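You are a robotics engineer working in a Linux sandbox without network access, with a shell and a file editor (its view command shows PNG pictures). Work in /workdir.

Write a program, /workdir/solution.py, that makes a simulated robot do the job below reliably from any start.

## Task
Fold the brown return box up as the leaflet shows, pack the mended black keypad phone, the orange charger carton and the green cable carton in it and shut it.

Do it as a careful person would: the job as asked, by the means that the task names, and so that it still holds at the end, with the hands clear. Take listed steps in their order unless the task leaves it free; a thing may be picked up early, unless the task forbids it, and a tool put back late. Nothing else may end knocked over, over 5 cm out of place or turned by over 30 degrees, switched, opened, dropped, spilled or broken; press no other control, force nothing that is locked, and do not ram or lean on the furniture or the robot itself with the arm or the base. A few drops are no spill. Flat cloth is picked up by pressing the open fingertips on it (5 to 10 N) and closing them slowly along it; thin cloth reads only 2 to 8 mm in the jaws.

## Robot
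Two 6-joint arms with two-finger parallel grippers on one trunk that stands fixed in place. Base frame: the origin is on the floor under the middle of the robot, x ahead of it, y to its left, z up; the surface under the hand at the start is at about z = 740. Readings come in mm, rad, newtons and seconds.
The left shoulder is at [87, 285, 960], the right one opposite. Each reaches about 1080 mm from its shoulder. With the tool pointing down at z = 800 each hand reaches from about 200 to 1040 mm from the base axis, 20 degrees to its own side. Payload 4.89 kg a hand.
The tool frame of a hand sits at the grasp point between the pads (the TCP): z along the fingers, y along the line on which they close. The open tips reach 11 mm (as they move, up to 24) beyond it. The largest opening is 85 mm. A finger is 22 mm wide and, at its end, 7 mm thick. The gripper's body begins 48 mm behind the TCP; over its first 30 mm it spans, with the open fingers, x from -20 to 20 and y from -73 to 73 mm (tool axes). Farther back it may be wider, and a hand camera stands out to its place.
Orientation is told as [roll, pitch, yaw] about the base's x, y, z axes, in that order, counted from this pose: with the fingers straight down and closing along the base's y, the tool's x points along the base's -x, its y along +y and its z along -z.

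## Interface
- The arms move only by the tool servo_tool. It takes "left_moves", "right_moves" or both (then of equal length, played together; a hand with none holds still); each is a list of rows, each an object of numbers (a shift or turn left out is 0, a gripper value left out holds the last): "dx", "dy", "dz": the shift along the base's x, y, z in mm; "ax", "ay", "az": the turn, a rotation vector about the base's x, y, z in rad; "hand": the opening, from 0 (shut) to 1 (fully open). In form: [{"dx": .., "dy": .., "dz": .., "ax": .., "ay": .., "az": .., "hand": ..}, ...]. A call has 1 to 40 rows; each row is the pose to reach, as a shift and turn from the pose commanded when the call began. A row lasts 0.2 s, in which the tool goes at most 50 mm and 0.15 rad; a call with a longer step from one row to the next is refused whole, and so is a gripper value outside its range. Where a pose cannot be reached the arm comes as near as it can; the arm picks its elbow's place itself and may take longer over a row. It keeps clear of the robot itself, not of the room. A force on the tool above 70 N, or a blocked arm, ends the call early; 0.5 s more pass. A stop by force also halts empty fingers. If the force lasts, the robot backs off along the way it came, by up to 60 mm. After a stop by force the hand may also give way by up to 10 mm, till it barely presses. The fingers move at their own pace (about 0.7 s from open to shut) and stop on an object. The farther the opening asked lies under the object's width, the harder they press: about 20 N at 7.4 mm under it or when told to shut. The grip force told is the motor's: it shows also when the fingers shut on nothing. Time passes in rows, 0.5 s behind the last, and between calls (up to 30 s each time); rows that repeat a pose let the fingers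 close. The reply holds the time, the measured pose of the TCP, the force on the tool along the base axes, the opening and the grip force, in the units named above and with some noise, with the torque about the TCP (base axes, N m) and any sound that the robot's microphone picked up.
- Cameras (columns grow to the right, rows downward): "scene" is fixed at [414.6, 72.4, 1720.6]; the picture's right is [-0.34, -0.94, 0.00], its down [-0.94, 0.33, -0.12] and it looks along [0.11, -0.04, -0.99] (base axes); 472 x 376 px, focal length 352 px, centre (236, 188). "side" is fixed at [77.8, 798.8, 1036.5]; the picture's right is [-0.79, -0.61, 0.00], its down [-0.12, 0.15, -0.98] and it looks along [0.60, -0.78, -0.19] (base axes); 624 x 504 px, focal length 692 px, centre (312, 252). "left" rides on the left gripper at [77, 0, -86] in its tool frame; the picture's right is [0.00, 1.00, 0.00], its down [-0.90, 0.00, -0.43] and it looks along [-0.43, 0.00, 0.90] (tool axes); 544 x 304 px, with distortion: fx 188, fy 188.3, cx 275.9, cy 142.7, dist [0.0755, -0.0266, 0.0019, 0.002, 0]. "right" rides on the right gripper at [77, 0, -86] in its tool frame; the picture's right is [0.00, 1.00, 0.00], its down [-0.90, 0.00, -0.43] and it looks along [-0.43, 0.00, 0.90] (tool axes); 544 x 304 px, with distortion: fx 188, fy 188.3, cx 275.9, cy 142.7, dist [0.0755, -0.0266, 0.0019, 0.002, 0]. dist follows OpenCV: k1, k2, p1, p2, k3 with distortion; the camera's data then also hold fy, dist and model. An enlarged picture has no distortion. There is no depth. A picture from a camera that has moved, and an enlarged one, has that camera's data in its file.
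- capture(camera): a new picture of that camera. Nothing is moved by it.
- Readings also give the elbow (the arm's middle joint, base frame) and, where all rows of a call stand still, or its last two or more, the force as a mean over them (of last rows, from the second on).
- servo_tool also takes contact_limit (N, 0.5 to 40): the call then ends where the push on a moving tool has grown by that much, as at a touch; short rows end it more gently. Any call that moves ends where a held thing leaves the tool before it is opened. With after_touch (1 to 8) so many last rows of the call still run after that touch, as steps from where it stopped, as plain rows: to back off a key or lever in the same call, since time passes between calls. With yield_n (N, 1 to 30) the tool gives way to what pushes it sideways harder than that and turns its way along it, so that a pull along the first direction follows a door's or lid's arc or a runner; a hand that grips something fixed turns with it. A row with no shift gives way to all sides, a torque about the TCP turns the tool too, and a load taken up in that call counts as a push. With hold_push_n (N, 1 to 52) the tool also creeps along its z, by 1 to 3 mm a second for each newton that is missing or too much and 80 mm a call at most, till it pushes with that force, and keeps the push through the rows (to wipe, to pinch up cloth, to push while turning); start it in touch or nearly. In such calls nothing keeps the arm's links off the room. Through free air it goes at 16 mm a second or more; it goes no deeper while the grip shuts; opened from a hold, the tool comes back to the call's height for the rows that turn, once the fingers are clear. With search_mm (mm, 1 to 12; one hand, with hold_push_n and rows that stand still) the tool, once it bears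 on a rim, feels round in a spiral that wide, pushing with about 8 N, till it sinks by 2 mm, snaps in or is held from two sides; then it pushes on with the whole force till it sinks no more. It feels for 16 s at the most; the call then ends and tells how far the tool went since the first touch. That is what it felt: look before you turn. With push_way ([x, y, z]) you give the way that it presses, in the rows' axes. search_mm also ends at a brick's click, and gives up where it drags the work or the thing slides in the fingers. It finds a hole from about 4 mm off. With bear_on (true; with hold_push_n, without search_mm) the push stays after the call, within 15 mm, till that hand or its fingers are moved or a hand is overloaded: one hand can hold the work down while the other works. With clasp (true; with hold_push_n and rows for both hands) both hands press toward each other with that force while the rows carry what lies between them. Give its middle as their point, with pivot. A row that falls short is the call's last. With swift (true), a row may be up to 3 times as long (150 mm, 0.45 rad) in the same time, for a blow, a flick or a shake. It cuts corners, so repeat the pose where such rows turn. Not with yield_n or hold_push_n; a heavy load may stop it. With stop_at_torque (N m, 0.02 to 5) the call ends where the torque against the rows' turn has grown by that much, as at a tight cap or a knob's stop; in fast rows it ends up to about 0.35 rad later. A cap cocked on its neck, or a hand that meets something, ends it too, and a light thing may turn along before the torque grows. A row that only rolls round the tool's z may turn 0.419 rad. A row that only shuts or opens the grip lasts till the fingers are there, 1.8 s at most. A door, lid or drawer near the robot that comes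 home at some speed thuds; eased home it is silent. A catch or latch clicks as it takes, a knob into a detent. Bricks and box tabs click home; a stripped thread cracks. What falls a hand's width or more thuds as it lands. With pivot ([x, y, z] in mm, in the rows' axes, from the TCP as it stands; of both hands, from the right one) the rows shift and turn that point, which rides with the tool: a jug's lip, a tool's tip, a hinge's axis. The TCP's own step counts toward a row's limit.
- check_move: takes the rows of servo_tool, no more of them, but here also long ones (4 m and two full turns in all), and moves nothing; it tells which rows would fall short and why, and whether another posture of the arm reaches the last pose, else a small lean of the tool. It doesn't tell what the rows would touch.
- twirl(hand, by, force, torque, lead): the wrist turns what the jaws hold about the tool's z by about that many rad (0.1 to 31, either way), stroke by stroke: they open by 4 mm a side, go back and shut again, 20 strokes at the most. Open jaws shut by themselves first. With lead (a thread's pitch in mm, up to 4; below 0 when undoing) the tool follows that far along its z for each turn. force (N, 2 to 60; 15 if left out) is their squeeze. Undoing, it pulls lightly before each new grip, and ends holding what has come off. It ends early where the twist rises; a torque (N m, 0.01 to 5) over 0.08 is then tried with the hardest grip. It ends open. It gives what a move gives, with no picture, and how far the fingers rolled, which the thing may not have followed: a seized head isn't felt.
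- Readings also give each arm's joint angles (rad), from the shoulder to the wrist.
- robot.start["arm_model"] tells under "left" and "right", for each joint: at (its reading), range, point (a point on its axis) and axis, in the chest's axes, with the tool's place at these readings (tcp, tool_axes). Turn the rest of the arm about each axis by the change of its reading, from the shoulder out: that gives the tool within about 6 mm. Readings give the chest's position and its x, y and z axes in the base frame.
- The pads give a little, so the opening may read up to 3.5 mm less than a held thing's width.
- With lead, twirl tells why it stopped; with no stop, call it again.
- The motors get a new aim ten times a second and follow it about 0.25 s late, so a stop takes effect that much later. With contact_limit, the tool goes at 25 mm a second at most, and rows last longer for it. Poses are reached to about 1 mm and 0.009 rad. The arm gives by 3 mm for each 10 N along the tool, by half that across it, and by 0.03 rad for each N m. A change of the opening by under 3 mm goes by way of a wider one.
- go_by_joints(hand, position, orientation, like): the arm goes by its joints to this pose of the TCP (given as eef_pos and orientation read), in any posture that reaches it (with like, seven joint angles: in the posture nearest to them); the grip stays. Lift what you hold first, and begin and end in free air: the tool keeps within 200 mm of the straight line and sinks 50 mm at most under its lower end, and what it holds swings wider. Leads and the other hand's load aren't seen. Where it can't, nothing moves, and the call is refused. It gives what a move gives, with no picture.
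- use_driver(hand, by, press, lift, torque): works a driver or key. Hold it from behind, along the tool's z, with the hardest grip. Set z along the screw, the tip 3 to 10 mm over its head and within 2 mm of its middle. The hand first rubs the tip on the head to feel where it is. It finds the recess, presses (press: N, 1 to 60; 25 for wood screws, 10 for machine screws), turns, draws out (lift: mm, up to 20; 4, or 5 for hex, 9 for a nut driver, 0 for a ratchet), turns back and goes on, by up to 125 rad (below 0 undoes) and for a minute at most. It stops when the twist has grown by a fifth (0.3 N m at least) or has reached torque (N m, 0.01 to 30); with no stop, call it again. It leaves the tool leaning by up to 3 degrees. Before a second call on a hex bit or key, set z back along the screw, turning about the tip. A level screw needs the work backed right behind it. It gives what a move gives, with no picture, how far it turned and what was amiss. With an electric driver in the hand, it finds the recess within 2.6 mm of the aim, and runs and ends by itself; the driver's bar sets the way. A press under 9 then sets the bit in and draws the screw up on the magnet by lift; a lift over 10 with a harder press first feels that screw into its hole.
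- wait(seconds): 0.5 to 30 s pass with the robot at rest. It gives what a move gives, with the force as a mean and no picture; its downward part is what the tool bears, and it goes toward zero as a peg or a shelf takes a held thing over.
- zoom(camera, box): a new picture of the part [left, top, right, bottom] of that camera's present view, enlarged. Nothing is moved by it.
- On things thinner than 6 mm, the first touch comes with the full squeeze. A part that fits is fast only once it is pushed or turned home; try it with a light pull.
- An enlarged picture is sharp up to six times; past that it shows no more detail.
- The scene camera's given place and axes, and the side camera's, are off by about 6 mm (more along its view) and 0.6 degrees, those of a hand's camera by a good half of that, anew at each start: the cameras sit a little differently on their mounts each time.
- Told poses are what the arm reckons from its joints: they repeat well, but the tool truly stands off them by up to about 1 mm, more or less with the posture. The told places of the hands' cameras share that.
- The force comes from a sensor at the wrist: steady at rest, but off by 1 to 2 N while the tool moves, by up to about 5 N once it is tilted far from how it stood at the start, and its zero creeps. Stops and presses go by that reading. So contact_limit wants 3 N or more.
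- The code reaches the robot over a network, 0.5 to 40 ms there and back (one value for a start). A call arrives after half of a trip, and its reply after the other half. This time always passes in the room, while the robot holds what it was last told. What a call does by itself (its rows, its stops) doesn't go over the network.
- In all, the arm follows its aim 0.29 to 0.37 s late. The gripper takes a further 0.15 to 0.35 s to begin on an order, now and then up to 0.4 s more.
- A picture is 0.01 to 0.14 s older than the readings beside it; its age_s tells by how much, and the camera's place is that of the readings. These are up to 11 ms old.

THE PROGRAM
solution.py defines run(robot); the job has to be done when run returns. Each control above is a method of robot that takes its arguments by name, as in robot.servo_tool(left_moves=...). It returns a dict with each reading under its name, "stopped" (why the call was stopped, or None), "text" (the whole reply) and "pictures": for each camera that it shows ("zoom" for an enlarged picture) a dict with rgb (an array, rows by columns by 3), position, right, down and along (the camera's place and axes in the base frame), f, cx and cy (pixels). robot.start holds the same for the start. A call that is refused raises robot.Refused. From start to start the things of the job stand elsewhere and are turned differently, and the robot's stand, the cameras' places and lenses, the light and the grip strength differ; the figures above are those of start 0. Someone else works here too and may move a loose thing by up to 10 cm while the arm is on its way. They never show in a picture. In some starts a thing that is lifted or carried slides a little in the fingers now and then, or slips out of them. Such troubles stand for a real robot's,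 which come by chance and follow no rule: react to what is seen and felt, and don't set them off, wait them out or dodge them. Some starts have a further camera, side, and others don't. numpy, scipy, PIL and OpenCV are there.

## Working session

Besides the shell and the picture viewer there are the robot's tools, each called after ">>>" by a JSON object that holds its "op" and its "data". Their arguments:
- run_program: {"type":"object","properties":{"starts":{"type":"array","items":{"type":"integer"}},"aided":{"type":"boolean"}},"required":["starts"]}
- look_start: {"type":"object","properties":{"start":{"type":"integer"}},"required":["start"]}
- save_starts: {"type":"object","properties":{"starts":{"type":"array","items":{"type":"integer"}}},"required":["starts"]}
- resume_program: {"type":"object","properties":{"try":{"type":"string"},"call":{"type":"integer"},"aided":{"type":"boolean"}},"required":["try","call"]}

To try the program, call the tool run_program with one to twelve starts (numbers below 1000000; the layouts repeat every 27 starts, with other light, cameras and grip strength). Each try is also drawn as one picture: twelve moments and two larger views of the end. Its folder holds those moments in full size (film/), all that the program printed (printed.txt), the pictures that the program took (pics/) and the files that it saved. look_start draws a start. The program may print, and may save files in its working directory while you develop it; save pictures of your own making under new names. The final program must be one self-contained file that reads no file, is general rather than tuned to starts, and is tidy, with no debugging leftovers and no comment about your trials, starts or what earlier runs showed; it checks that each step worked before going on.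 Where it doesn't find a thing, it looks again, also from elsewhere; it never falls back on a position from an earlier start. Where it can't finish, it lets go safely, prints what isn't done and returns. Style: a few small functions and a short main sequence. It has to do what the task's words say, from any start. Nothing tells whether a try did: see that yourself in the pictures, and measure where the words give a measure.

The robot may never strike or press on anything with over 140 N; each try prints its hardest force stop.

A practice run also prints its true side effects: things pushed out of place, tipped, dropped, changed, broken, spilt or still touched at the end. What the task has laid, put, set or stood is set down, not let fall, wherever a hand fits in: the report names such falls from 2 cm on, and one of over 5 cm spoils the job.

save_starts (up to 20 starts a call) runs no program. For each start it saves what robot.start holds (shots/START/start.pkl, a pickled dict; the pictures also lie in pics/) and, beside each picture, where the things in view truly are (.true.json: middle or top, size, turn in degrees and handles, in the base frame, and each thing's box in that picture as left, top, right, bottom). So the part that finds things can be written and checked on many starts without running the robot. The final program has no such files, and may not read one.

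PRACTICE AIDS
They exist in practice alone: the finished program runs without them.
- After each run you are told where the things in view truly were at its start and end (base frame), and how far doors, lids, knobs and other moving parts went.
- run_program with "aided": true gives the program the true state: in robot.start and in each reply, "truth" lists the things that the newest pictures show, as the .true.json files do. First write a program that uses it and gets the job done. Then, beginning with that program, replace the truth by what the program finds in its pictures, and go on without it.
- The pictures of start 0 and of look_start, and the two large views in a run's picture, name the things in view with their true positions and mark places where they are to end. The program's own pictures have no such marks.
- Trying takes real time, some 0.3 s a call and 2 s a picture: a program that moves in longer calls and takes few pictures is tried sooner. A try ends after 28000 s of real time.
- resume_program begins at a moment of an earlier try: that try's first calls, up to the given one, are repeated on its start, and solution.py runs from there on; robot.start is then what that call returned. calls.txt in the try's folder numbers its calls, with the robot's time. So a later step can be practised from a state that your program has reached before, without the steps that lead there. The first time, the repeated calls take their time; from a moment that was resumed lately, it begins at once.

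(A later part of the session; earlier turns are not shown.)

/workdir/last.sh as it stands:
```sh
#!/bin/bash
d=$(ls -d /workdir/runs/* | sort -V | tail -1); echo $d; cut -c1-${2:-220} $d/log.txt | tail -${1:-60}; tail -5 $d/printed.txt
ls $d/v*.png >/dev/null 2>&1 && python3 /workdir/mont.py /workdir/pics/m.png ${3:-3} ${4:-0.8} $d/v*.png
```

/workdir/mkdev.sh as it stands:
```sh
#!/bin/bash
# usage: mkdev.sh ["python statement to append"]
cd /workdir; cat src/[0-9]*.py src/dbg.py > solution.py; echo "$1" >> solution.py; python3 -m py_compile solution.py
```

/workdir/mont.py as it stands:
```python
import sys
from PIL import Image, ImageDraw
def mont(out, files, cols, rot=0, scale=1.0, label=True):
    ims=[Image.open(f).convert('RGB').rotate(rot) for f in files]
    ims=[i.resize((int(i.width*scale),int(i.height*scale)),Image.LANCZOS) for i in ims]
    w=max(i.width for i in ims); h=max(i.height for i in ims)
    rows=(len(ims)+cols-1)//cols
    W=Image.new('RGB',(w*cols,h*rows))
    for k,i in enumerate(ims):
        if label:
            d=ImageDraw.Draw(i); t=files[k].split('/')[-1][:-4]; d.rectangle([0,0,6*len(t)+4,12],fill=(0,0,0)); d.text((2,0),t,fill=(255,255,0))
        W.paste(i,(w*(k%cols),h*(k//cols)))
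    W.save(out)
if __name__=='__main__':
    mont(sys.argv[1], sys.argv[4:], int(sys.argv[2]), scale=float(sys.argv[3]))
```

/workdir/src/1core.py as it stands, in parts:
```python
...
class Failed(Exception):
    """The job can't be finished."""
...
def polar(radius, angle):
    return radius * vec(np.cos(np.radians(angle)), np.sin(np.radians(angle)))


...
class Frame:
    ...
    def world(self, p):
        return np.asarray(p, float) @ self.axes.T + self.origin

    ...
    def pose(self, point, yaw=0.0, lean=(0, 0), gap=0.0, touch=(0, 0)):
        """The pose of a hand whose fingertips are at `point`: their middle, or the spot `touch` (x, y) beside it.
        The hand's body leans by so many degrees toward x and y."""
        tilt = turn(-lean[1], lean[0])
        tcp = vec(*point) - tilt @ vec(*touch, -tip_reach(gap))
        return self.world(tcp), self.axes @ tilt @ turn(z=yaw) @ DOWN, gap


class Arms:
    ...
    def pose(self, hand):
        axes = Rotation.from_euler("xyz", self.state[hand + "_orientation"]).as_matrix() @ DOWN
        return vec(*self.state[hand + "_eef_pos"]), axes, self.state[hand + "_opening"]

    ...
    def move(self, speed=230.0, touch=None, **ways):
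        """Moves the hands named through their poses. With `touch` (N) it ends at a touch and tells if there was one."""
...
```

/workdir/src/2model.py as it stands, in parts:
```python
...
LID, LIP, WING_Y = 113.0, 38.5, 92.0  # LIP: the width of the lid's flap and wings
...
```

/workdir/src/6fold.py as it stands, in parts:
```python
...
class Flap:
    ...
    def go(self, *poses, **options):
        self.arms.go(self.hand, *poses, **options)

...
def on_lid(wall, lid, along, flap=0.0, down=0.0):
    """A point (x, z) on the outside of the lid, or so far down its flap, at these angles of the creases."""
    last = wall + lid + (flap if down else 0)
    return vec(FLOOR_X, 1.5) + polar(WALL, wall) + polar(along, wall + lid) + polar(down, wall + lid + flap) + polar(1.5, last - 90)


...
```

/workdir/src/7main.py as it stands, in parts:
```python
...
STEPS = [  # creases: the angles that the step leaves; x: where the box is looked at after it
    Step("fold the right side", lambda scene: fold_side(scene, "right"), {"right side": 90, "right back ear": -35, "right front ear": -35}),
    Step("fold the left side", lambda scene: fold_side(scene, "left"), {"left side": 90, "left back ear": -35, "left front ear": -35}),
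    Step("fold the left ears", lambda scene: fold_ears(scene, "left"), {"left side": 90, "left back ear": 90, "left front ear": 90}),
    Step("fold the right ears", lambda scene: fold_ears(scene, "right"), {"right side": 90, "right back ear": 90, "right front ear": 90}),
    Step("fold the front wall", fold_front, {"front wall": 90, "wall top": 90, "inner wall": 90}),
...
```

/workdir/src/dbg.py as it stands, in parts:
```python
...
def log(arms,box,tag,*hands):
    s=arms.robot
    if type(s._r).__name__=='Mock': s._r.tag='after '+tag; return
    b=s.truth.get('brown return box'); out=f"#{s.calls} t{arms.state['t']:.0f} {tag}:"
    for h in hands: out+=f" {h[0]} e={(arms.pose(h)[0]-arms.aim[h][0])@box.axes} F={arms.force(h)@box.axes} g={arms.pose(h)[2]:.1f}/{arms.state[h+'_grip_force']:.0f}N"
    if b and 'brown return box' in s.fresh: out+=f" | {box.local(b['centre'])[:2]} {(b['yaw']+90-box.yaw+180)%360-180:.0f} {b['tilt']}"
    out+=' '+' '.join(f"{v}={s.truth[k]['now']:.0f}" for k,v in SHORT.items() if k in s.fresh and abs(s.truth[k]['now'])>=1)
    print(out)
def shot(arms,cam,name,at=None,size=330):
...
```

```bash
cd /workdir && cat > tidy.sh <<'E'
#!/bin/bash
sed 's/LS=\(89\|9[01]\) //; s/RS=\(89\|9[01]\) //; s/[LR][FB]E=[89][0-9] //g; s/g=0.0[0-9./]*N//g; s/WT=8[78] //; s/IW=9[012] //; s/FW=\(89\|90\) //; s/[LR]W=9[12]\b//g; s/  */ /g'
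E
chmod +x tidy.sh; ./last.sh 50 230 | ./tidy.sh
```

```text
/workdir/runs/048_start3
== 13 pack the cable carton call 0 t 486 real 0
 cable carton [ 778.5 -156.4] -95 own 0.27 thing 0.90 share 0.91 err [-0.5 -0.4] -1
#6 t496 gripped: r e=[ 0.5 0.2 -4.5] F=[ 0.3 -1.5 4.2] g=68.9/34N | [267.7 343.1] -84 0 BW=12 FL=60 
#9 t504 set down: r e=[0. 0. 0.] F=[-0.4 0.1 1.5] g=68.9/35N | [-24.8 -22.2] -90 0 BW=12 LID=1 
 fit 0.97 [458.3 138.1] 0.7 err [0.3 0.1] -0.3 tilt 0 BW=12(12) FL=57(60) LW=90(92) RW=88(92)
 in box cable carton 0.40
== 14 shut the lid call 15 t 511 real 54
#18 t521 lid45: r e=[-0.6 -0.1 5.4] F=[-2.2 -1.9 14.8] l e=[-0.1 -0.2 0.6] F=[ 1.3 -0.1 -0.5] | [-0.3 0.9] 0 0 BW=90 LID=44 FL=60 
#20 t524 lid66: r e=[-0.2 0.3 -0.3] F=[-0.4 -0.3 0.1] l e=[-0.1 0.3 0.5] F=[1.2 0.2 0.1] | [-4.3 1. ] 0 0 BW=90 LID=64 FL=60 
#22 t528 backed: r e=[-0.5 -0.7 0.5] F=[-0.5 -0.1 1.3] l e=[-0.1 0. -0.3] F=[-0.3 0.1 -0.6] | [-3.3 0.9] 1 0 BW=90 LID=66 FL=68 
#23 t530 flap bent: r e=[-1.6 -0.4 0.4] F=[-3.9 0.9 2.9] l e=[ 1. 0.6 -0.6] F=[ 3. 0.2 -0.6] | [-3.3 0.9] 1 0 BW=85 LID=71 FL=105 
#24 t531 flap in: r e=[-1. -0.6 0.6] F=[-3.9 -0.7 1.9] l e=[ 0.6 0.6 -0.5] F=[ 1.7 0.2 -0.3] | [-3.3 0.9] 1 0 BW=86 LID=81 FL=101 
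#25 t533 let: r e=[-0.5 -0.7 0.3] F=[-2.4 -1.2 0.7] l e=[0.7 0.5 0.4] F=[1.7 0.2 1.4] | [-14.3 4.1] -3 0 BW=67 LID=48 FL=66 
#26 t535 pressed: r e=[-0.1 0. -0. ] F=[-0.4 0.2 0.6] l e=[0.1 0.4 0.1] F=[0.1 0.3 0.8] | [-15.3 4.1] -3 0 BW=67 LID=48 FL=70 
 fit 0.76 [442.8 142.3] -2.3 err [-0.2 0.3] -0.3 tilt 0 BW=16(51) FL=3(60) LW=89(91) LID=83(41) RW=85(91)
 fit 0.97 [443. 142.5] -2.2 err [-0.1 0.5] -0.2 tilt 0 BW=50(51) FL=45(60) LW=87(91) LID=41(41) RW=85(91)
#34 t553 lid45: r e=[-0.1 -0.4 5.8] F=[-0.4 -2.4 14.8] l e=[0.4 0.1 0.1] F=[0. 0. 0.1] | [ 0.3 -6.5] -2 0 BW=79 LID=60 FL=59 
#36 t556 lid66: r e=[-0.6 0.1 -0. ] F=[-0.5 -0.5 0.6] l e=[-0.5 0.2 0.5] F=[-0. 0.8 -0.2] | [ 0.3 -6.5] -2 0 BW=86 LID=71 FL=59 LW=90 RW=90
#38 t560 backed: r e=[-0.4 -0.5 0.5] F=[-1.6 -0.7 1.2] l e=[ 0.6 -0.5 -0.1] F=[ 1.3 -0.7 -0.1] | [-2.7 -6.6] -2 0 BW=84 LID=68 FL=72 LW=90 RW=90
#39 t561 flap bent: r e=[-0.8 -0.3 0.4] F=[-3.1 -1.3 1.5] l e=[ 0.8 0.3 -0.5] F=[ 1.9 0.5 -0.1] | [-2.7 -6.6] -2 0 BW=84 LID=68 FL=106 LW=90 RW=90
#40 t563 flap in: r e=[-0.7 -0.5 0.5] F=[-2.1 -1.4 2.8] l e=[ 0.6 0.1 -0.4] F=[ 0.7 -0.3 0.1] | [-1.7 -6.6] -2 0 BW=85 LID=77 FL=103 LW=90 RW=90
#41 t565 let: r e=[-0.5 0.1 -0.4] F=[-1.9 -1.1 0.9] l e=[1.2 0.1 0.3] F=[ 1.6 0.7 -0.4] | [-12.9 -3. ] -5 0 BW=68 LID=47 FL=69 LW=90 RW=90
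#42 t567 pressed: r e=[-0. 0.1 -0.3] F=[-0.2 -0.4 0.4] l e=[ 0.2 -0. 0.6] F=[-0.2 0.1 0.7] | [-13.9 -3. ] -5 0 BW=67 LID=46 FL=72 LW=90 RW=90
 fit 0.76 [427.8 139.3] -6.2 err [-0.2 -0.7] -0.2 tilt 0 BW=14(49) FL=3(60) LW=86(90) LID=85(42) RW=84(89)
 fit 0.96 [427.9 139.4] -6.1 err [-0.1 -0.6] -0.1 tilt 0 BW=50(49) FL=45(60) LW=84(90) LID=41(42) RW=79(89)
#50 t586 lid45: r e=[-0. 0.5 5.6] F=[-1.7 -1.9 13.4] l e=[ 0.1 -0.5 -0. ] F=[0.7 1.2 0.8] | [1.1 0.7] 0 0 BW=78 LID=60 FL=60 LW=89 RW=89
#52 t588 lid66: r e=[-0.1 -0.2 -0.2] F=[0.1 0.1 0.6] l e=[ 0.1 -0.2 -0.2] F=[ 0.2 -1.1 0.8] | [1.1 0.7] 0 0 BW=85 LID=72 FL=60 LW=89 RW=89
#54 t592 backed: r e=[-0.6 -0.8 0.3] F=[-1.8 -0.1 0.7] l e=[ 0.9 -0.9 -0. ] F=[ 1.1 -0.6 -0.2] | [-3.9 0.1] 0 0 BW=83 LID=67 FL=74 LW=89 RW=89
#55 t594 flap bent: r e=[-1. -0.3 -0.2] F=[-2.6 0. 1.7] l e=[ 0.8 -0.5 -0.3] F=[ 1.5 -0.1 -0.3] | [-4. 1.1] 0 0 BW=83 LID=67 FL=105 LW=89 RW=89
#56 t595 flap in: r e=[-0.9 -0.5 0.5] F=[-2. -1.6 2.3] l e=[ 0.5 -0.4 -0.3] F=[ 0.2 -0.1 -0.4] | [-2.9 0.2] 0 0 BW=85 LID=75 FL=102 LW=89 RW=89
#57 t597 let: r e=[-0.3 0.3 -0.6] F=[-2.1 -1.3 1. ] l e=[ 1.1 -0.4 0.3] F=[ 1.3 -0.8 2.2] | [-13.3 3.2] -3 0 BW=68 LID=48 FL=67 LW=89 RW=89
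#58 t599 pressed: r e=[-0.9 0. 0.1] F=[-0.1 -0.6 0.7] l e=[ 0.5 -0.4 -0. ] F=[ 0.2 -0.1 1. ] | [-14.3 3.1] -3 0 BW=67 LID=48 FL=71 LW=89 RW=89
 fit 0.75 [413.5 144.5] -8.9 err [-0.4 -0.6] 0.1 tilt 0 BW=16(51) FL=4(60) LW=82(89) LID=84(42) RW=74(89)
 fit 0.96 [413.6 144.7] -8.8 err [-0.3 -0.4] 0.2 tilt 0 BW=50(51) FL=60(60) LW=83(89) LID=41(42) RW=77(89)
not done: I couldn't shut the lid
end: calls 63 t 605.3 real 336
```

```bash
cd /workdir && tail -12 runs/033_start24/log.txt | cut -c1-220 | ./tidy.sh; cat > dev/x2.py <<'E'
RESUME=('048_start3',14)
def xshut(scene):
    arms, box = scene.arms, scene.box
    behind = lambda p, lean=0, y=10: box.pose((p[0], y, p[1]), 0, (lean, 15), touch=(-11, 0))
    before = lambda p, y=-55: box.pose((p[0], y, p[1]), 0, (-5, -15), touch=(11, 0))
    rim = lambda x, z: box.pose((x, -70, z), 0, (-10, -25))
    under = lambda wall, lid, lean: behind(on_lid(wall, lid, LID) - polar(13, 90 - lean), lean)
    flap = lambda lid, angle,d=22: before(on_lid(90, lid, LID, angle, d))
    L=lambda t: log(arms, box, t, 'right', 'left')
    arms.move(right=[rim(-58, 100), rim(-58, 60)], left=[behind((100, 195)), behind((245, 195), 5)])
    arms.move(right=[rim(-58, 45)], left=[behind((248, 60), 12), behind((240, 12), 18)], speed=150)
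    arms.go("left", behind((215, 16), 18), under(10, 8, 18), under(25, 11, 12), under(40, 13, 5), under(55, 15, 0),
            *[behind(on_lid(wall, lid, 98)) for wall, lid in ((70, 17), (80, 19), (90, 21), (90, 33), (90, 45))], speed=120)
    arms.go("right", rim(-58, 56), rim(-100, 65), before((-90, 100)))
    arms.go("left", *[behind(on_lid(90, lid, 98)) for lid in (52, 59, 66)], speed=60)
    arms.go("right", flap(58, 45), flap(66, 62), speed=80)
    arms.go("left", behind((-30, 115)), behind((78, 80), 8), behind((75, 38), 8, -55), behind((62.5, 38), 8, -55), speed=150)
    arms.go("right", *[flap(66, angle) for angle in (75, 90, 100, 113)], speed=40)
    arms.go("right", flap(71, 111), flap(77, 106), speed=40); L('in'); shot(arms,'right','in'); shot(arms,'scene','in',box.world((0,0,50)),350)
    for p in ((-48,52),(-52,52),(-56,52),(-60,52),(-66,53),(-66,53),(-66,70),(-66,100)):
        arms.go("right", before(p), speed=40); L(str(p))
    shot(arms,'scene','out',box.world((0,0,50)),350)
    raise Failed('x')
STEPS[14]=STEPS[14]._replace(action=xshut)
E
./mkdev.sh "$(cat dev/x2.py)"
```

```text
#37 t340 lid45: l e=[0.4 0.1 5.6] F=[-3.8 1.3 14.2] r e=[-0.6 0.6 1.3] F=[1.7 1.1 0.9] | [0. 0.] 0 0 LID=44 FL=59 LW=90 
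#39 t342 left off: l e=[-0.2 0. -0.2] F=[-0.6 0.4 -1.3] r e=[-1.1 0.6 1.2] F=[1.2 2.3 1.5] | [-2. -1.] -1 0 BW=90 LID=43 FL=59 LW=90 
#40 t343 lid66: l e=[ 0.3 0. -0.1] F=[-0.6 0.4 -1.3] r e=[-0.4 0.6 1. ] F=[1.1 1.6 1.9] | [-3. -1.1] -2 0 BW=90 LID=64 FL=59 LW=90 
#41 t345 taken over: l e=[0.3 0.5 0.4] F=[-0.8 -0.2 -0.4] r e=[-0.4 0.5 0.7] F=[0.8 1.2 0.2] | [-3. -1.1] -2 0 BW=90 LID=67 FL=63 LW=90 
#43 t347 backed: l e=[0.2 0.7 0.3] F=[-1.4 0.4 -0.3] r e=[-0.7 -0.3 0.7] F=[ 0.7 2. -0.1] | [-3. -1.1] -2 0 BW=90 LID=66 FL=66 LW=90 
#44 t348 flap bent: l e=[-0.8 0.6 0.3] F=[-4.3 1.6 1.1] r e=[-0.2 -0.2 0.9] F=[ 3.4 -0.3 0.2] | [-1. -1.] -3 0 BW=86 LID=71 FL=97 LW=90 
#46 t350 flap in: l e=[-0.2 0.5 0.2] F=[-3.7 0.5 -0.4] r e=[-0.6 0.3 1. ] F=[2.6 0.1 0.8] | [-1. -1.] -3 0 BW=87 LID=81 FL=94 LW=90 
#48 t352 released: l e=[0.1 0.6 0.2] F=[-0.6 0.5 -1.1] r e=[-0.8 0.4 0.8] F=[0.9 1.5 0.2] | [-2. -1.] -3 0 BW=86 LID=80 FL=93 LW=90 
#50 t354 pressed: l e=[ 0.3 0.6 -0. ] F=[-1.7 0.4 0.3] r e=[-0.4 0.4 0.7] F=[ 0.5 2. -0.1] | [-2. -1.] -3 0 BW=87 LID=95 FL=85 LW=90 
#52 t356 left up: l e=[-0.1 0.6 -0.5] F=[-0.5 -0.1 -1.4] r e=[-0.4 0.4 0.6] F=[0.3 1.8 0.1] | [-2. -1.] -3 0 BW=87 LID=95 FL=85 LW=90 
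#53 t358 right up: l e=[-0.1 0.6 -0.7] F=[-1. 0.3 -1.2] r e=[-0.5 0.5 0.6] F=[ 1.1 1.7 -0.3] | [-2. -1.] -3 0 BW=87 LID=95 FL=85 LW=90 
#57 t370 end: | [-2. -1.] -3 0 BW=87 LID=95 FL=85 LW=90 
```

>>> {"op": "resume_program", "data": {"try": "048_start3", "call": 306, "aided": true}}

```text
start 3: the program ran to its end; ended at 538 s after 21 calls; force stops 0; side effects: none; picture: runs/049_start3/film.png
truly, at the start (base frame, mm): brown return box middle [645.0, 106.0, 741.0], turned 85.0 degrees; mended black keypad phone middle [521.0, -132.0, 748.0], turned 93.0 degrees; brown return box inside top [643.0, 106.0, 743.0], turned 85.0 degrees; orange charger carton middle [641.0, -160.0, 752.0], turned 128.0 degrees; green cable carton middle [779.0, -156.0, 749.0], turned -4.0 degrees; green bench cloth middle [674.0, -426.0, 765.0], its own corners [[594.0, -411.0, 755.0], [592.0, -486.0, 745.0], [638.0, -468.0, 767.0], [699.0, -316.0, 741.0]], 22% lying open; brown return box right back ear middle [570.0, 233.0, 741.0], turned to 0.0 degrees (shut 90.0, open 0.0); brown return box right side middle [655.0, 226.0, 741.0], turned to 0.0 degrees (shut 90.0, open 0.0); yellow polishing cloth middle [453.0, -422.0, 760.0], its own corners [[528.0, -371.0, 741.0], [510.0, -463.0, 743.0], [388.0, -497.0, 741.0], [475.0, -359.0, 750.0]], 24% lying open; brown return box right lid wing middle [487.0, 229.0, 741.0], turned to 0.0 degrees (shut 90.0, open 0.0); brown return box right front ear middle [742.0, 219.0, 741.0], turned to -0.0 degrees (shut 90.0, open 0.0); brown return box back wall middle [560.0, 113.0, 741.0], turned to -0.0 degrees (shut 90.0, open 0.0); small white spray middle [618.0, -605.0, 798.0], turned -90.0 degrees; brown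 return box lid middle [480.0, 120.0, 741.0], turned to -0.0 degrees (shut 90.0, open 0.0); brown return box front wall middle [730.0, 99.0, 741.0], turned to -0.0 degrees (shut 90.0, open 0.0); brown return box wall top middle [757.0, 97.0, 741.0], turned to -0.0 degrees (shut 90.0, open 0.0)
truly, at the end (base frame, mm): brown return box middle [453.0, 139.0, 741.0], turned -88.0 degrees; mended black keypad phone middle [478.0, 169.0, 751.0], turned -178.0 degrees; brown return box inside top [455.0, 139.0, 743.0], turned -88.0 degrees; orange charger carton middle [460.0, 88.0, 755.0], turned 93.0 degrees; green cable carton middle [431.0, 163.0, 752.0], turned 2.0 degrees; brown return box right back ear middle [515.0, 71.0, 765.0], turned to 89.3 degrees (shut 90.0, open 0.0); brown return box back wall middle [517.0, 141.0, 765.0], turned to 86.1 degrees (shut 90.0, open 0.0); brown return box lid middle [463.0, 139.0, 800.0], turned to 81.7 degrees (shut 90.0, open 0.0); brown return box right lid wing middle [460.0, 47.0, 784.0], turned to 90.8 degrees (shut 90.0, open 0.0); brown return box lid flap middle [405.0, 137.0, 793.0], turned to 92.9 degrees (shut 90.0, open 0.0); brown return box wall top middle [395.0, 136.0, 789.0], turned to 87.7 degrees (shut 90.0, open 0.0); brown return box right side middle [458.0, 42.0, 765.0], turned to 89.9 degrees (shut 90.0, open 0.0); brown return box front wall middle [392.0, 136.0, 765.0], turned to 89.4 degrees (shut 90.0, open 0.0); brown return box inner wall middle [399.0, 136.0, 766.0], turned to 91.4 degrees (shut 90.0, open 0.0); brown return box left back ear middle [509.0, 211.0, 765.0], turned to 89.3 degrees (shut 90.0, open 0.0); brown return box left lid wing middle [453.0, 230.0, 784.0], turned to 91.0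 degrees (shut 90.0, open 0.0)
truly, parts that move: brown return box right back ear turns from 90 (shut) to 0 (open) degrees: 0 at the start, 0 to 90.1 on the way, 89.3 at the end; brown return box right side turns from 90 (shut) to 0 (open) degrees: 0 at the start, 0 to 89.9 on the way, 89.9 at the end; brown return box right lid wing turns from 90 (shut) to 0 (open) degrees: 0 at the start, 0 to 91.5 on the way, 90.8 at the end; brown return box right front ear turns from 90 (shut) to 0 (open) degrees: -0 at the start, -0 to -0 on the way, -0 at the end; brown return box back wall turns from 90 (shut) to 0 (open) degrees: -0 at the start, -0 to 90.5 on the way, 86.1 at the end; brown return box lid turns from 90 (shut) to 0 (open) degrees: -0 at the start, -0 to 81.7 on the way, 81.7 at the end; brown return box front wall turns from 90 (shut) to 0 (open) degrees: -0 at the start, -0 to 89.6 on the way, 89.4 at the end; brown return box wall top turns from 90 (shut) to 0 (open) degrees: -0 at the start, -0 to 87.7 on the way, 87.7 at the end
```

```bash
cd /workdir && ./last.sh 50 230 | ./tidy.sh
```

```text
/workdir/runs/049_start3
== 14 shut the lid call 0 t 511 real 0
#9 t530 in: r e=[-0.3 -0.7 0.5] F=[-2.7 -0.6 2.9] l e=[ 0.6 0.3 -0.2] F=[ 1.8 0.1 -0.5] | [-4.3 1. ] 2 0 BW=86 LID=82 FL=102 
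#13 t532 (-48, 52): r e=[-1.2 -0.7 0.4] F=[-2.8 -0.3 2.7] l e=[ 0.6 0.3 -0.2] F=[ 1.5 -0.1 -0.4] | [-4.3 1. ] 2 0 BW=86 LID=82 FL=102 
#14 t532 (-52, 52): r e=[-0.7 -0.8 0.5] F=[-1.9 -0.8 1. ] l e=[ 0.5 0.3 -0.2] F=[ 1.5 0.4 -0.5] | [-4.3 1. ] 2 0 BW=86 LID=82 FL=93 
#15 t533 (-56, 52): r e=[-0.7 0.2 0.2] F=[-0.5 -0.4 0.7] l e=[ 0.2 0.4 -0.1] F=[-0.1 0.5 -0.4] | [-5.3 1. ] 1 0 BW=86 LID=82 FL=93 
#16 t534 (-60, 52): r e=[-0.1 0. -0.1] F=[-0.2 -0.4 0.4] l e=[ 0.4 0.4 -0.1] F=[-0.3 0.3 -0.1] | [-5.3 1. ] 1 0 BW=86 LID=82 FL=93 
#17 t535 (-66, 53): r e=[-0.5 0.1 -0.2] F=[ 0.3 -0. 0.4] l e=[ 0.4 0.4 -0.1] F=[-0.4 0.3 0.1] | [-5.3 1. ] 1 0 BW=86 LID=82 FL=93 
#18 t536 (-66, 53): r e=[-0.6 0.1 -0.2] F=[ 0.4 -0.4 0.2] l e=[ 0.4 0.4 -0.1] F=[-0.6 0.1 -0.5] | [-5.3 1. ] 1 0 BW=86 LID=82 FL=93 
#19 t537 (-66, 70): r e=[-0.7 0. -0.3] F=[-0. -0.5 0.3] l e=[ 0.4 0.4 -0.1] F=[-0.8 0.1 0.2] | [-5.3 1. ] 1 0 BW=86 LID=82 FL=93 
#20 t538 (-66, 100): r e=[-0.5 -0.2 -0.3] F=[-0.8 -0.3 0. ] l e=[ 0.4 0.4 -0.1] F=[-0.7 -0.1 -0.3] | [-5.3 1. ] 1 0 BW=86 LID=82 FL=93 
not done: x
end: calls 21 t 538.3 real 87
```

```bash
cd /workdir && ls && wc -l src/* && cat mkdev.sh && cat src/6fold.py
```

```text
__pycache__
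dev
dry.py
dry2.py
geo.py
last.sh
mk.sh
mkdev.sh
mont.py
pics
rect.py
rep.py
runs
shots
show.sh
solution.py
src
start0
tidy.sh
  162 src/1core.py
   66 src/2model.py
  216 src/3see.py
   93 src/4scene.py
  139 src/5goods.py
  228 src/6fold.py
   51 src/7main.py
   90 src/dbg.py
 1045 total
#!/bin/bash
# usage: mkdev.sh ["python statement to append"]
cd /workdir; cat src/[0-9]*.py src/dbg.py > solution.py; echo "$1" >> solution.py; python3 -m py_compile solution.py


# ---------------------------------------------------------------- folding

class Flap:
    """A flap whose crease lies on the table, and the hand that pushes it with the narrow side of its shut fingers."""

    def __init__(self, scene, hand, crease, out, width):
        self.arms, self.box, self.hand = scene.arms, scene.box, hand
        self.crease, self.out, self.width = vec(*crease), vec(*out), width

    def at(self, away, z, lean=0.0):
        return self.box.pose((*(self.crease + away * self.out), z), -90 * self.out[1], lean * self.out, touch=-11 * self.out)

    def arc(self, angle, radius, z=0.0, lean=0.0):
        return self.at(*polar(radius, angle) + (0, z), lean)

    def go(self, *poses, **options):
        self.arms.go(self.hand, *poses, **options)

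    def hold(self, spot, yaw, lean, depth=6):
        """The other hand presses the card to the table at this spot, and this one comes down beside the flap."""
        holder, at = OTHER[self.hand], lambda z: self.box.pose((*spot, z), yaw, lean)
        self.arms.move(**{holder: [at(90)], self.hand: [self.at(self.width + 10, 90)]})
        self.arms.go(holder, at(45), at(14), at(-depth), speed=90)
        log(self.arms, self.box, 'hold', holder)
        require(self.arms.force(holder)[2] > 8, "the card isn't held down")
        self.go(self.at(self.width + 10, 6))

    def catch(self, push):
        """Sets the fingertips on the table and presses them on the edge. Returns how far out and how high they are."""
        rest = self.arms.force(self.hand)
        self.go(self.at(self.width + 8, -3), speed=20)
        low = max(self.arms.pose(self.hand)[0][2] - self.at(0, 0)[0][2] - 0.3, -1.5)  # they may be beyond the table's edge
        self.go(self.at(self.width + 8, low))
        reach = self.width - push / 2.5
        for _ in range(4):
            self.go(self.at(reach, low), speed=25)
            felt = (self.arms.force(self.hand) - rest) @ self.box.axes[:, :2] @ self.out
            log(self.arms, self.box, f'edge low={low:.1f} reach={reach-self.width:.1f} push={felt:.1f}', self.hand)
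            reach += (felt - push) / 2.5
            if felt > 0.7 * push:
                return reach, low
        raise Missed("the flap's edge wasn't felt")

    def lift(self, push, lean=20):
        """Lifts the flat flap by friction on its edge, far enough for it to stay off the table."""
        reach, low = self.catch(push)
        self.go(*[self.arc(angle, reach, low, lean * np.clip((angle - 20) / 30, 0, 1)) for angle in range(0, 56, 5)], speed=40)
        log(self.arms, self.box, 'lifted', self.hand)
        self.go(self.arc(45, self.width + 2, 0, lean / 2), self.arc(30, self.width + 8),
                self.at(self.width + 10, 12), self.at(self.width + 10, 6), speed=100)

    def fold(self, most, seconds=0):
        """Gets under the lifted flap and folds it far past the upright, since it springs back."""
        over = lambda angle: self.arc(angle, self.width - 9, 2.5)
        self.go(*[self.arc(angle, self.width - 1.5, -9) for angle in (25, 35, 45, 60, 75, 90)],
                *map(over, range(105, most - 14, 10)), speed=60)
        for angle in (most - 10, most):
            if self.arms.force(self.hand)[2] < 22:
                self.go(over(angle), speed=40)
            log(self.arms, self.box, f'over {angle}', self.hand)
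        if seconds:
            self.arms.wait(seconds)
        self.go(*map(over, range(most - 15, 100, -15)), self.arc(80, self.width - 4), self.arc(55, self.width + 6),
                self.at(self.width, 90), speed=120)


def fold_side(scene, hand):
    s = SIDE[hand]
    side = Flap(scene, hand, (0, s * FLOOR_Y), (0, s), WALL)
    side.hold((0, -42 * s), 90 * s, (0, -20 * s))
    if scene.folds.get(hand + " side", 0) < 15:
        side.lift(10)
    side.fold(165, 3)


def fold_ears(scene, hand):
    """Sweeps the fingers round the creases of a side's ears, low down, and then sets that side upright again."""
    arms, box, s = scene.arms, scene.box, SIDE[hand]
    Flap(scene, hand, (0, s * FLOOR_Y), (0, s), WALL).hold((0, -42 * s), 90 * s, (0, -20 * s))

    def at(end, angle, z=9.0, clear=0.0):
        c, n = polar(1, angle)
        off, lean = 1.5 + 11 * abs(n) + 7 * abs(c) + clear, np.interp(angle, [60, 150], [1, 0])
        return box.pose((end * (EAR_X + 30 * c + off * n), s * (99 - 30 * n + off * c), z), 0, ((7 + end) * lean, 20 * s * lean))
    for end in (1, -1):
        arms.go(hand, at(end, 0, 90, 48))
        arms.go(hand, at(end, 0, 9, 48), at(end, 0, 9, 20), *[at(end, angle) for angle in np.linspace(0, 165, 10)], speed=110)
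        log(arms, box, 'ear swept', hand)
        arms.go(hand, *[at(end, angle) for angle in (140, 115, 90, 70, 70)], at(end, 70, 40), at(end, 70, 90), speed=200)
    beside = lambda y, z: box.pose((0, s * y, z), 0, (0, 12 * s), touch=(0, -7 * s))
    arms.go(hand, beside(125, 90))
    arms.go(hand, beside(125, 30), beside(110, 30), beside(FLOOR_Y + 1, 30), beside(FLOOR_Y + 1, 30), speed=110)
    log(arms, box, 'nudged', hand)
    arms.go(hand, beside(115, 30), beside(120, 90))


def fold_front(scene):
    """Raises the front wall, rolls its top and the inner wall over the ears and pushes the tabs home."""
    arms, box, clicks = scene.arms, scene.box, scene.arms.clicks
    front = Flap(scene, "right", (-FLOOR_X, -24), (-1, 0), FRONT)
    front.hold((15, -5), -90, (20, 15), 9)
    reach, low = front.catch(6)
    curl = [(0.5, 5), (1.5, 10), (3, 16), (7, 25), (15, 36), (28, 45)]
    front.go(*[front.at(reach - inward, low + z) for inward, z in curl], speed=50)
    log(arms, box, 'curled', 'right')
    finger = lambda x, z, face: box.pose((x, -42, z), 0, (0, -15), touch=(11 * face, 0))
    front.go(front.at(85, 38), front.at(106, 25), front.at(108, 15), finger(-170, 5, 1), speed=100)
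    up = [(-156, 5), (-149, 14), (-141, 28), (-129, 43), (-116, 55), (-100, 64), (-84, 72), (-69, 75), (-54, 75), (-41, 72), (-30, 65)]
    front.go(*[finger(x, z, 1) for x, z in up], speed=60)
    log(arms, box, 'front up', 'right', 'left')
    down = [(-25, 56), (-22, 49), (-14, 47), (-6, 45), (-2, 38), (-2, 28), (-4, 20)]
    front.go(*[finger(x, z, 1) for x, z in down], speed=40)
    log(arms, box, 'front down', 'right', 'left')
    front.go(*[finger(x, z, -1) for x, z in ((-28, 15), (-29, 5), (-38, 5), (-46, 8))], speed=40)
    for _ in range(3):
        for x in range(-56, -85, -4):
            front.go(finger(x, 11, -1), speed=25)
            log(arms, box, f'in {x}', 'right')
            if x < -62 and arms.force("right") @ box.axes[:, 0] > 30:
                break
        front.go(finger(x + 6, 9, -1), finger(x + 12, 7, -1), finger(x + 22, 6, -1), speed=15)
        log(arms, box, 'eased', 'right', 'left')
        if arms.force("right") @ box.axes[:, 0] < 3:  # the tabs have caught
            break
    top = lambda z: box.pose((-60, -42, z), 0, (0, -15))
    front.go(finger(-38, 8, -1), finger(-33, 70, -1), top(70), speed=100)
    front.go(top(52), top(39), speed=30)
    log(arms, box, 'top', 'right', 'left')
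    require(arms.clicks > clicks, "the tabs didn't click")


def square_tray(scene):
    """Takes the tray by its front wall and sets it straight, with room behind it for the lid."""
    arms, box, goal = scene.arms, scene.box, scene.work_place(130, 38)
    at = lambda frame, z, gap: frame.pose((-58, 0, z), 90, (0, -10), gap)
    arms.move(left=[box.pose((20, 200, 170), -90, gap=OPEN)], right=[at(box, 90, 30)])
    arms.go("right", at(box, 55, 30))
    require(not arms.go("right", at(box, 20, 30), touch=8), "the fingers don't fit over the front wall")
    arms.go("right", at(box, 20, 0))
    log(arms, box, 'pinched', 'right')
    arms.go("right", at(box, 21, 0), at(goal, 21, 0), at(goal, 20, 0), speed=100)
    arms.go("right", at(goal, 20, 30))
    scene.box = goal


def hold_lid(flap, depth=7):
    s = SIDE[OTHER[flap.hand]]
    flap.hold((175, 25 * s), -90 * s, (-10, 20 * s), depth)


def lift_lid_flap(scene):
    """Bends the lid's flap off the table, so that a finger can get under the lid."""
    flap = Flap(scene, "left", (FLAP_X, 25), (1, 0), LIP)
    hold_lid(flap, 12)
    flap.lift(16, 10)


def raise_back(scene):
    """Folds the back wall up, then lays the lid back on the table, where its wings can be folded."""
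    back = Flap(scene, "left", (FLOOR_X, 40), (1, 0), WALL + LID + LIP)
    back.hold((-15, -25), 0, (-12, -20))
    up = [(3.8, 192), (10, 191), (20, 191), (30, 191), (45, 192), (60, 193), (75, 194), (90, 194), (100, 194)]
    back.go(*[back.arc(angle, radius, -9) for angle, radius in up], speed=100)
    log(scene.arms, scene.box, 'back up', 'right', 'left')
    back.go(*[back.arc(angle, radius, -9) for angle, radius in ((90, 194), (80, 194), (65, 196), (52, 203), (45, 220), (50, 240))], speed=200)
    log(scene.arms, scene.box, 'back released', 'right', 'left')

    def inside(angle, radius):
        x, z = polar(radius, angle)
        return scene.box.pose((FLOOR_X + x, 30, z), -90, (-10, 20))
    back.go(back.arc(65, 240), inside(80, 220), inside(80, 150), inside(72, 113.5))
    back.go(*[inside(angle, 113.5) for angle in (60, 45, 30, 15, 6, 0, 0)], speed=100)
    log(scene.arms, scene.box, 'laid back', 'right', 'left')


def fold_wing(scene, hand):
    s = SIDE[hand]
    wing = Flap(scene, hand, (178, s * WING_Y), (0, s), LIP)
    hold_lid(wing)
    if scene.folds.get(hand + " wing", 0) < 15:
        wing.lift(10)
    wing.fold(163, 3)


def fold_lid_flap(scene):
    flap = Flap(scene, "left", (FLAP_X, 40), (1, 0), LIP)
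    hold_lid(flap)
    flap.fold(120)


# ---------------------------------------------------------------- shutting

def on_lid(wall, lid, along, flap=0.0, down=0.0):
    """A point (x, z) on the outside of the lid, or so far down its flap, at these angles of the creases."""
    last = wall + lid + (flap if down else 0)
    return vec(FLOOR_X, 1.5) + polar(WALL, wall) + polar(along, wall + lid) + polar(down, wall + lid + flap) + polar(1.5, last - 90)


def shut_lid(scene):
    """The left hand brings the lid over and then backs the box, in line with the right one, which tucks the flap in."""
    arms, box = scene.arms, scene.box
    behind = lambda p, lean=0, y=10: box.pose((p[0], y, p[1]), 0, (lean, 15), touch=(-11, 0))
    before = lambda p, y=-55: box.pose((p[0], y, p[1]), 0, (-5, -15), touch=(11, 0))
    rim = lambda x, z: box.pose((x, -70, z), 0, (-10, -25))
    under = lambda wall, lid, lean: behind(on_lid(wall, lid, LID) - polar(13, 90 - lean), lean)
    flap = lambda lid, angle: before(on_lid(90, lid, LID, angle, 22))
    arms.move(right=[rim(-58, 100), rim(-58, 60)], left=[behind((100, 195)), behind((245, 195), 5)])
    arms.move(right=[rim(-58, 45)], left=[behind((248, 60), 12), behind((240, 12), 18)], speed=150)
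    arms.go("left", behind((215, 16), 18), under(10, 8, 18), under(25, 11, 12), under(40, 13, 5), under(55, 15, 0),
            *[behind(on_lid(wall, lid, 98)) for wall, lid in ((70, 17), (80, 19), (90, 21), (90, 33), (90, 45))], speed=120)
    log(arms, box, 'lid45', 'right', 'left')
    arms.go("right", rim(-58, 56), rim(-100, 65), before((-90, 100)))
    arms.go("left", *[behind(on_lid(90, lid, 98)) for lid in (52, 59, 66)], speed=60)
    log(arms, box, 'lid66', 'right', 'left')
    arms.go("right", flap(58, 45), flap(66, 62), speed=80)
    arms.go("left", behind((-30, 115)), behind((78, 80), 8), behind((75, 38), 8, -55), behind((62.5, 38), 8, -55), speed=150)
    log(arms, box, 'backed', 'right', 'left')
    arms.go("right", *[flap(66, angle) for angle in (75, 90, 100, 113)], speed=40)
    log(arms, box, 'flap bent', 'right', 'left')
    arms.go("right", flap(71, 111), flap(77, 106), speed=40)
    log(arms, box, 'flap in', 'right', 'left')
    arms.go("right", before((-62, 54)), before((-64, 90)), before((-25, 90), -40), speed=80)
    log(arms, box, 'let', 'right', 'left')
    arms.go("right", before((-25, 60), -40), before((-25, 50), -40), speed=40)
    log(arms, box, 'pressed', 'right', 'left')
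    arms.move(right=[before((-25, 100))], left=[behind((75, 40), 8, -55), behind((75, 100), 8)], speed=80)
```

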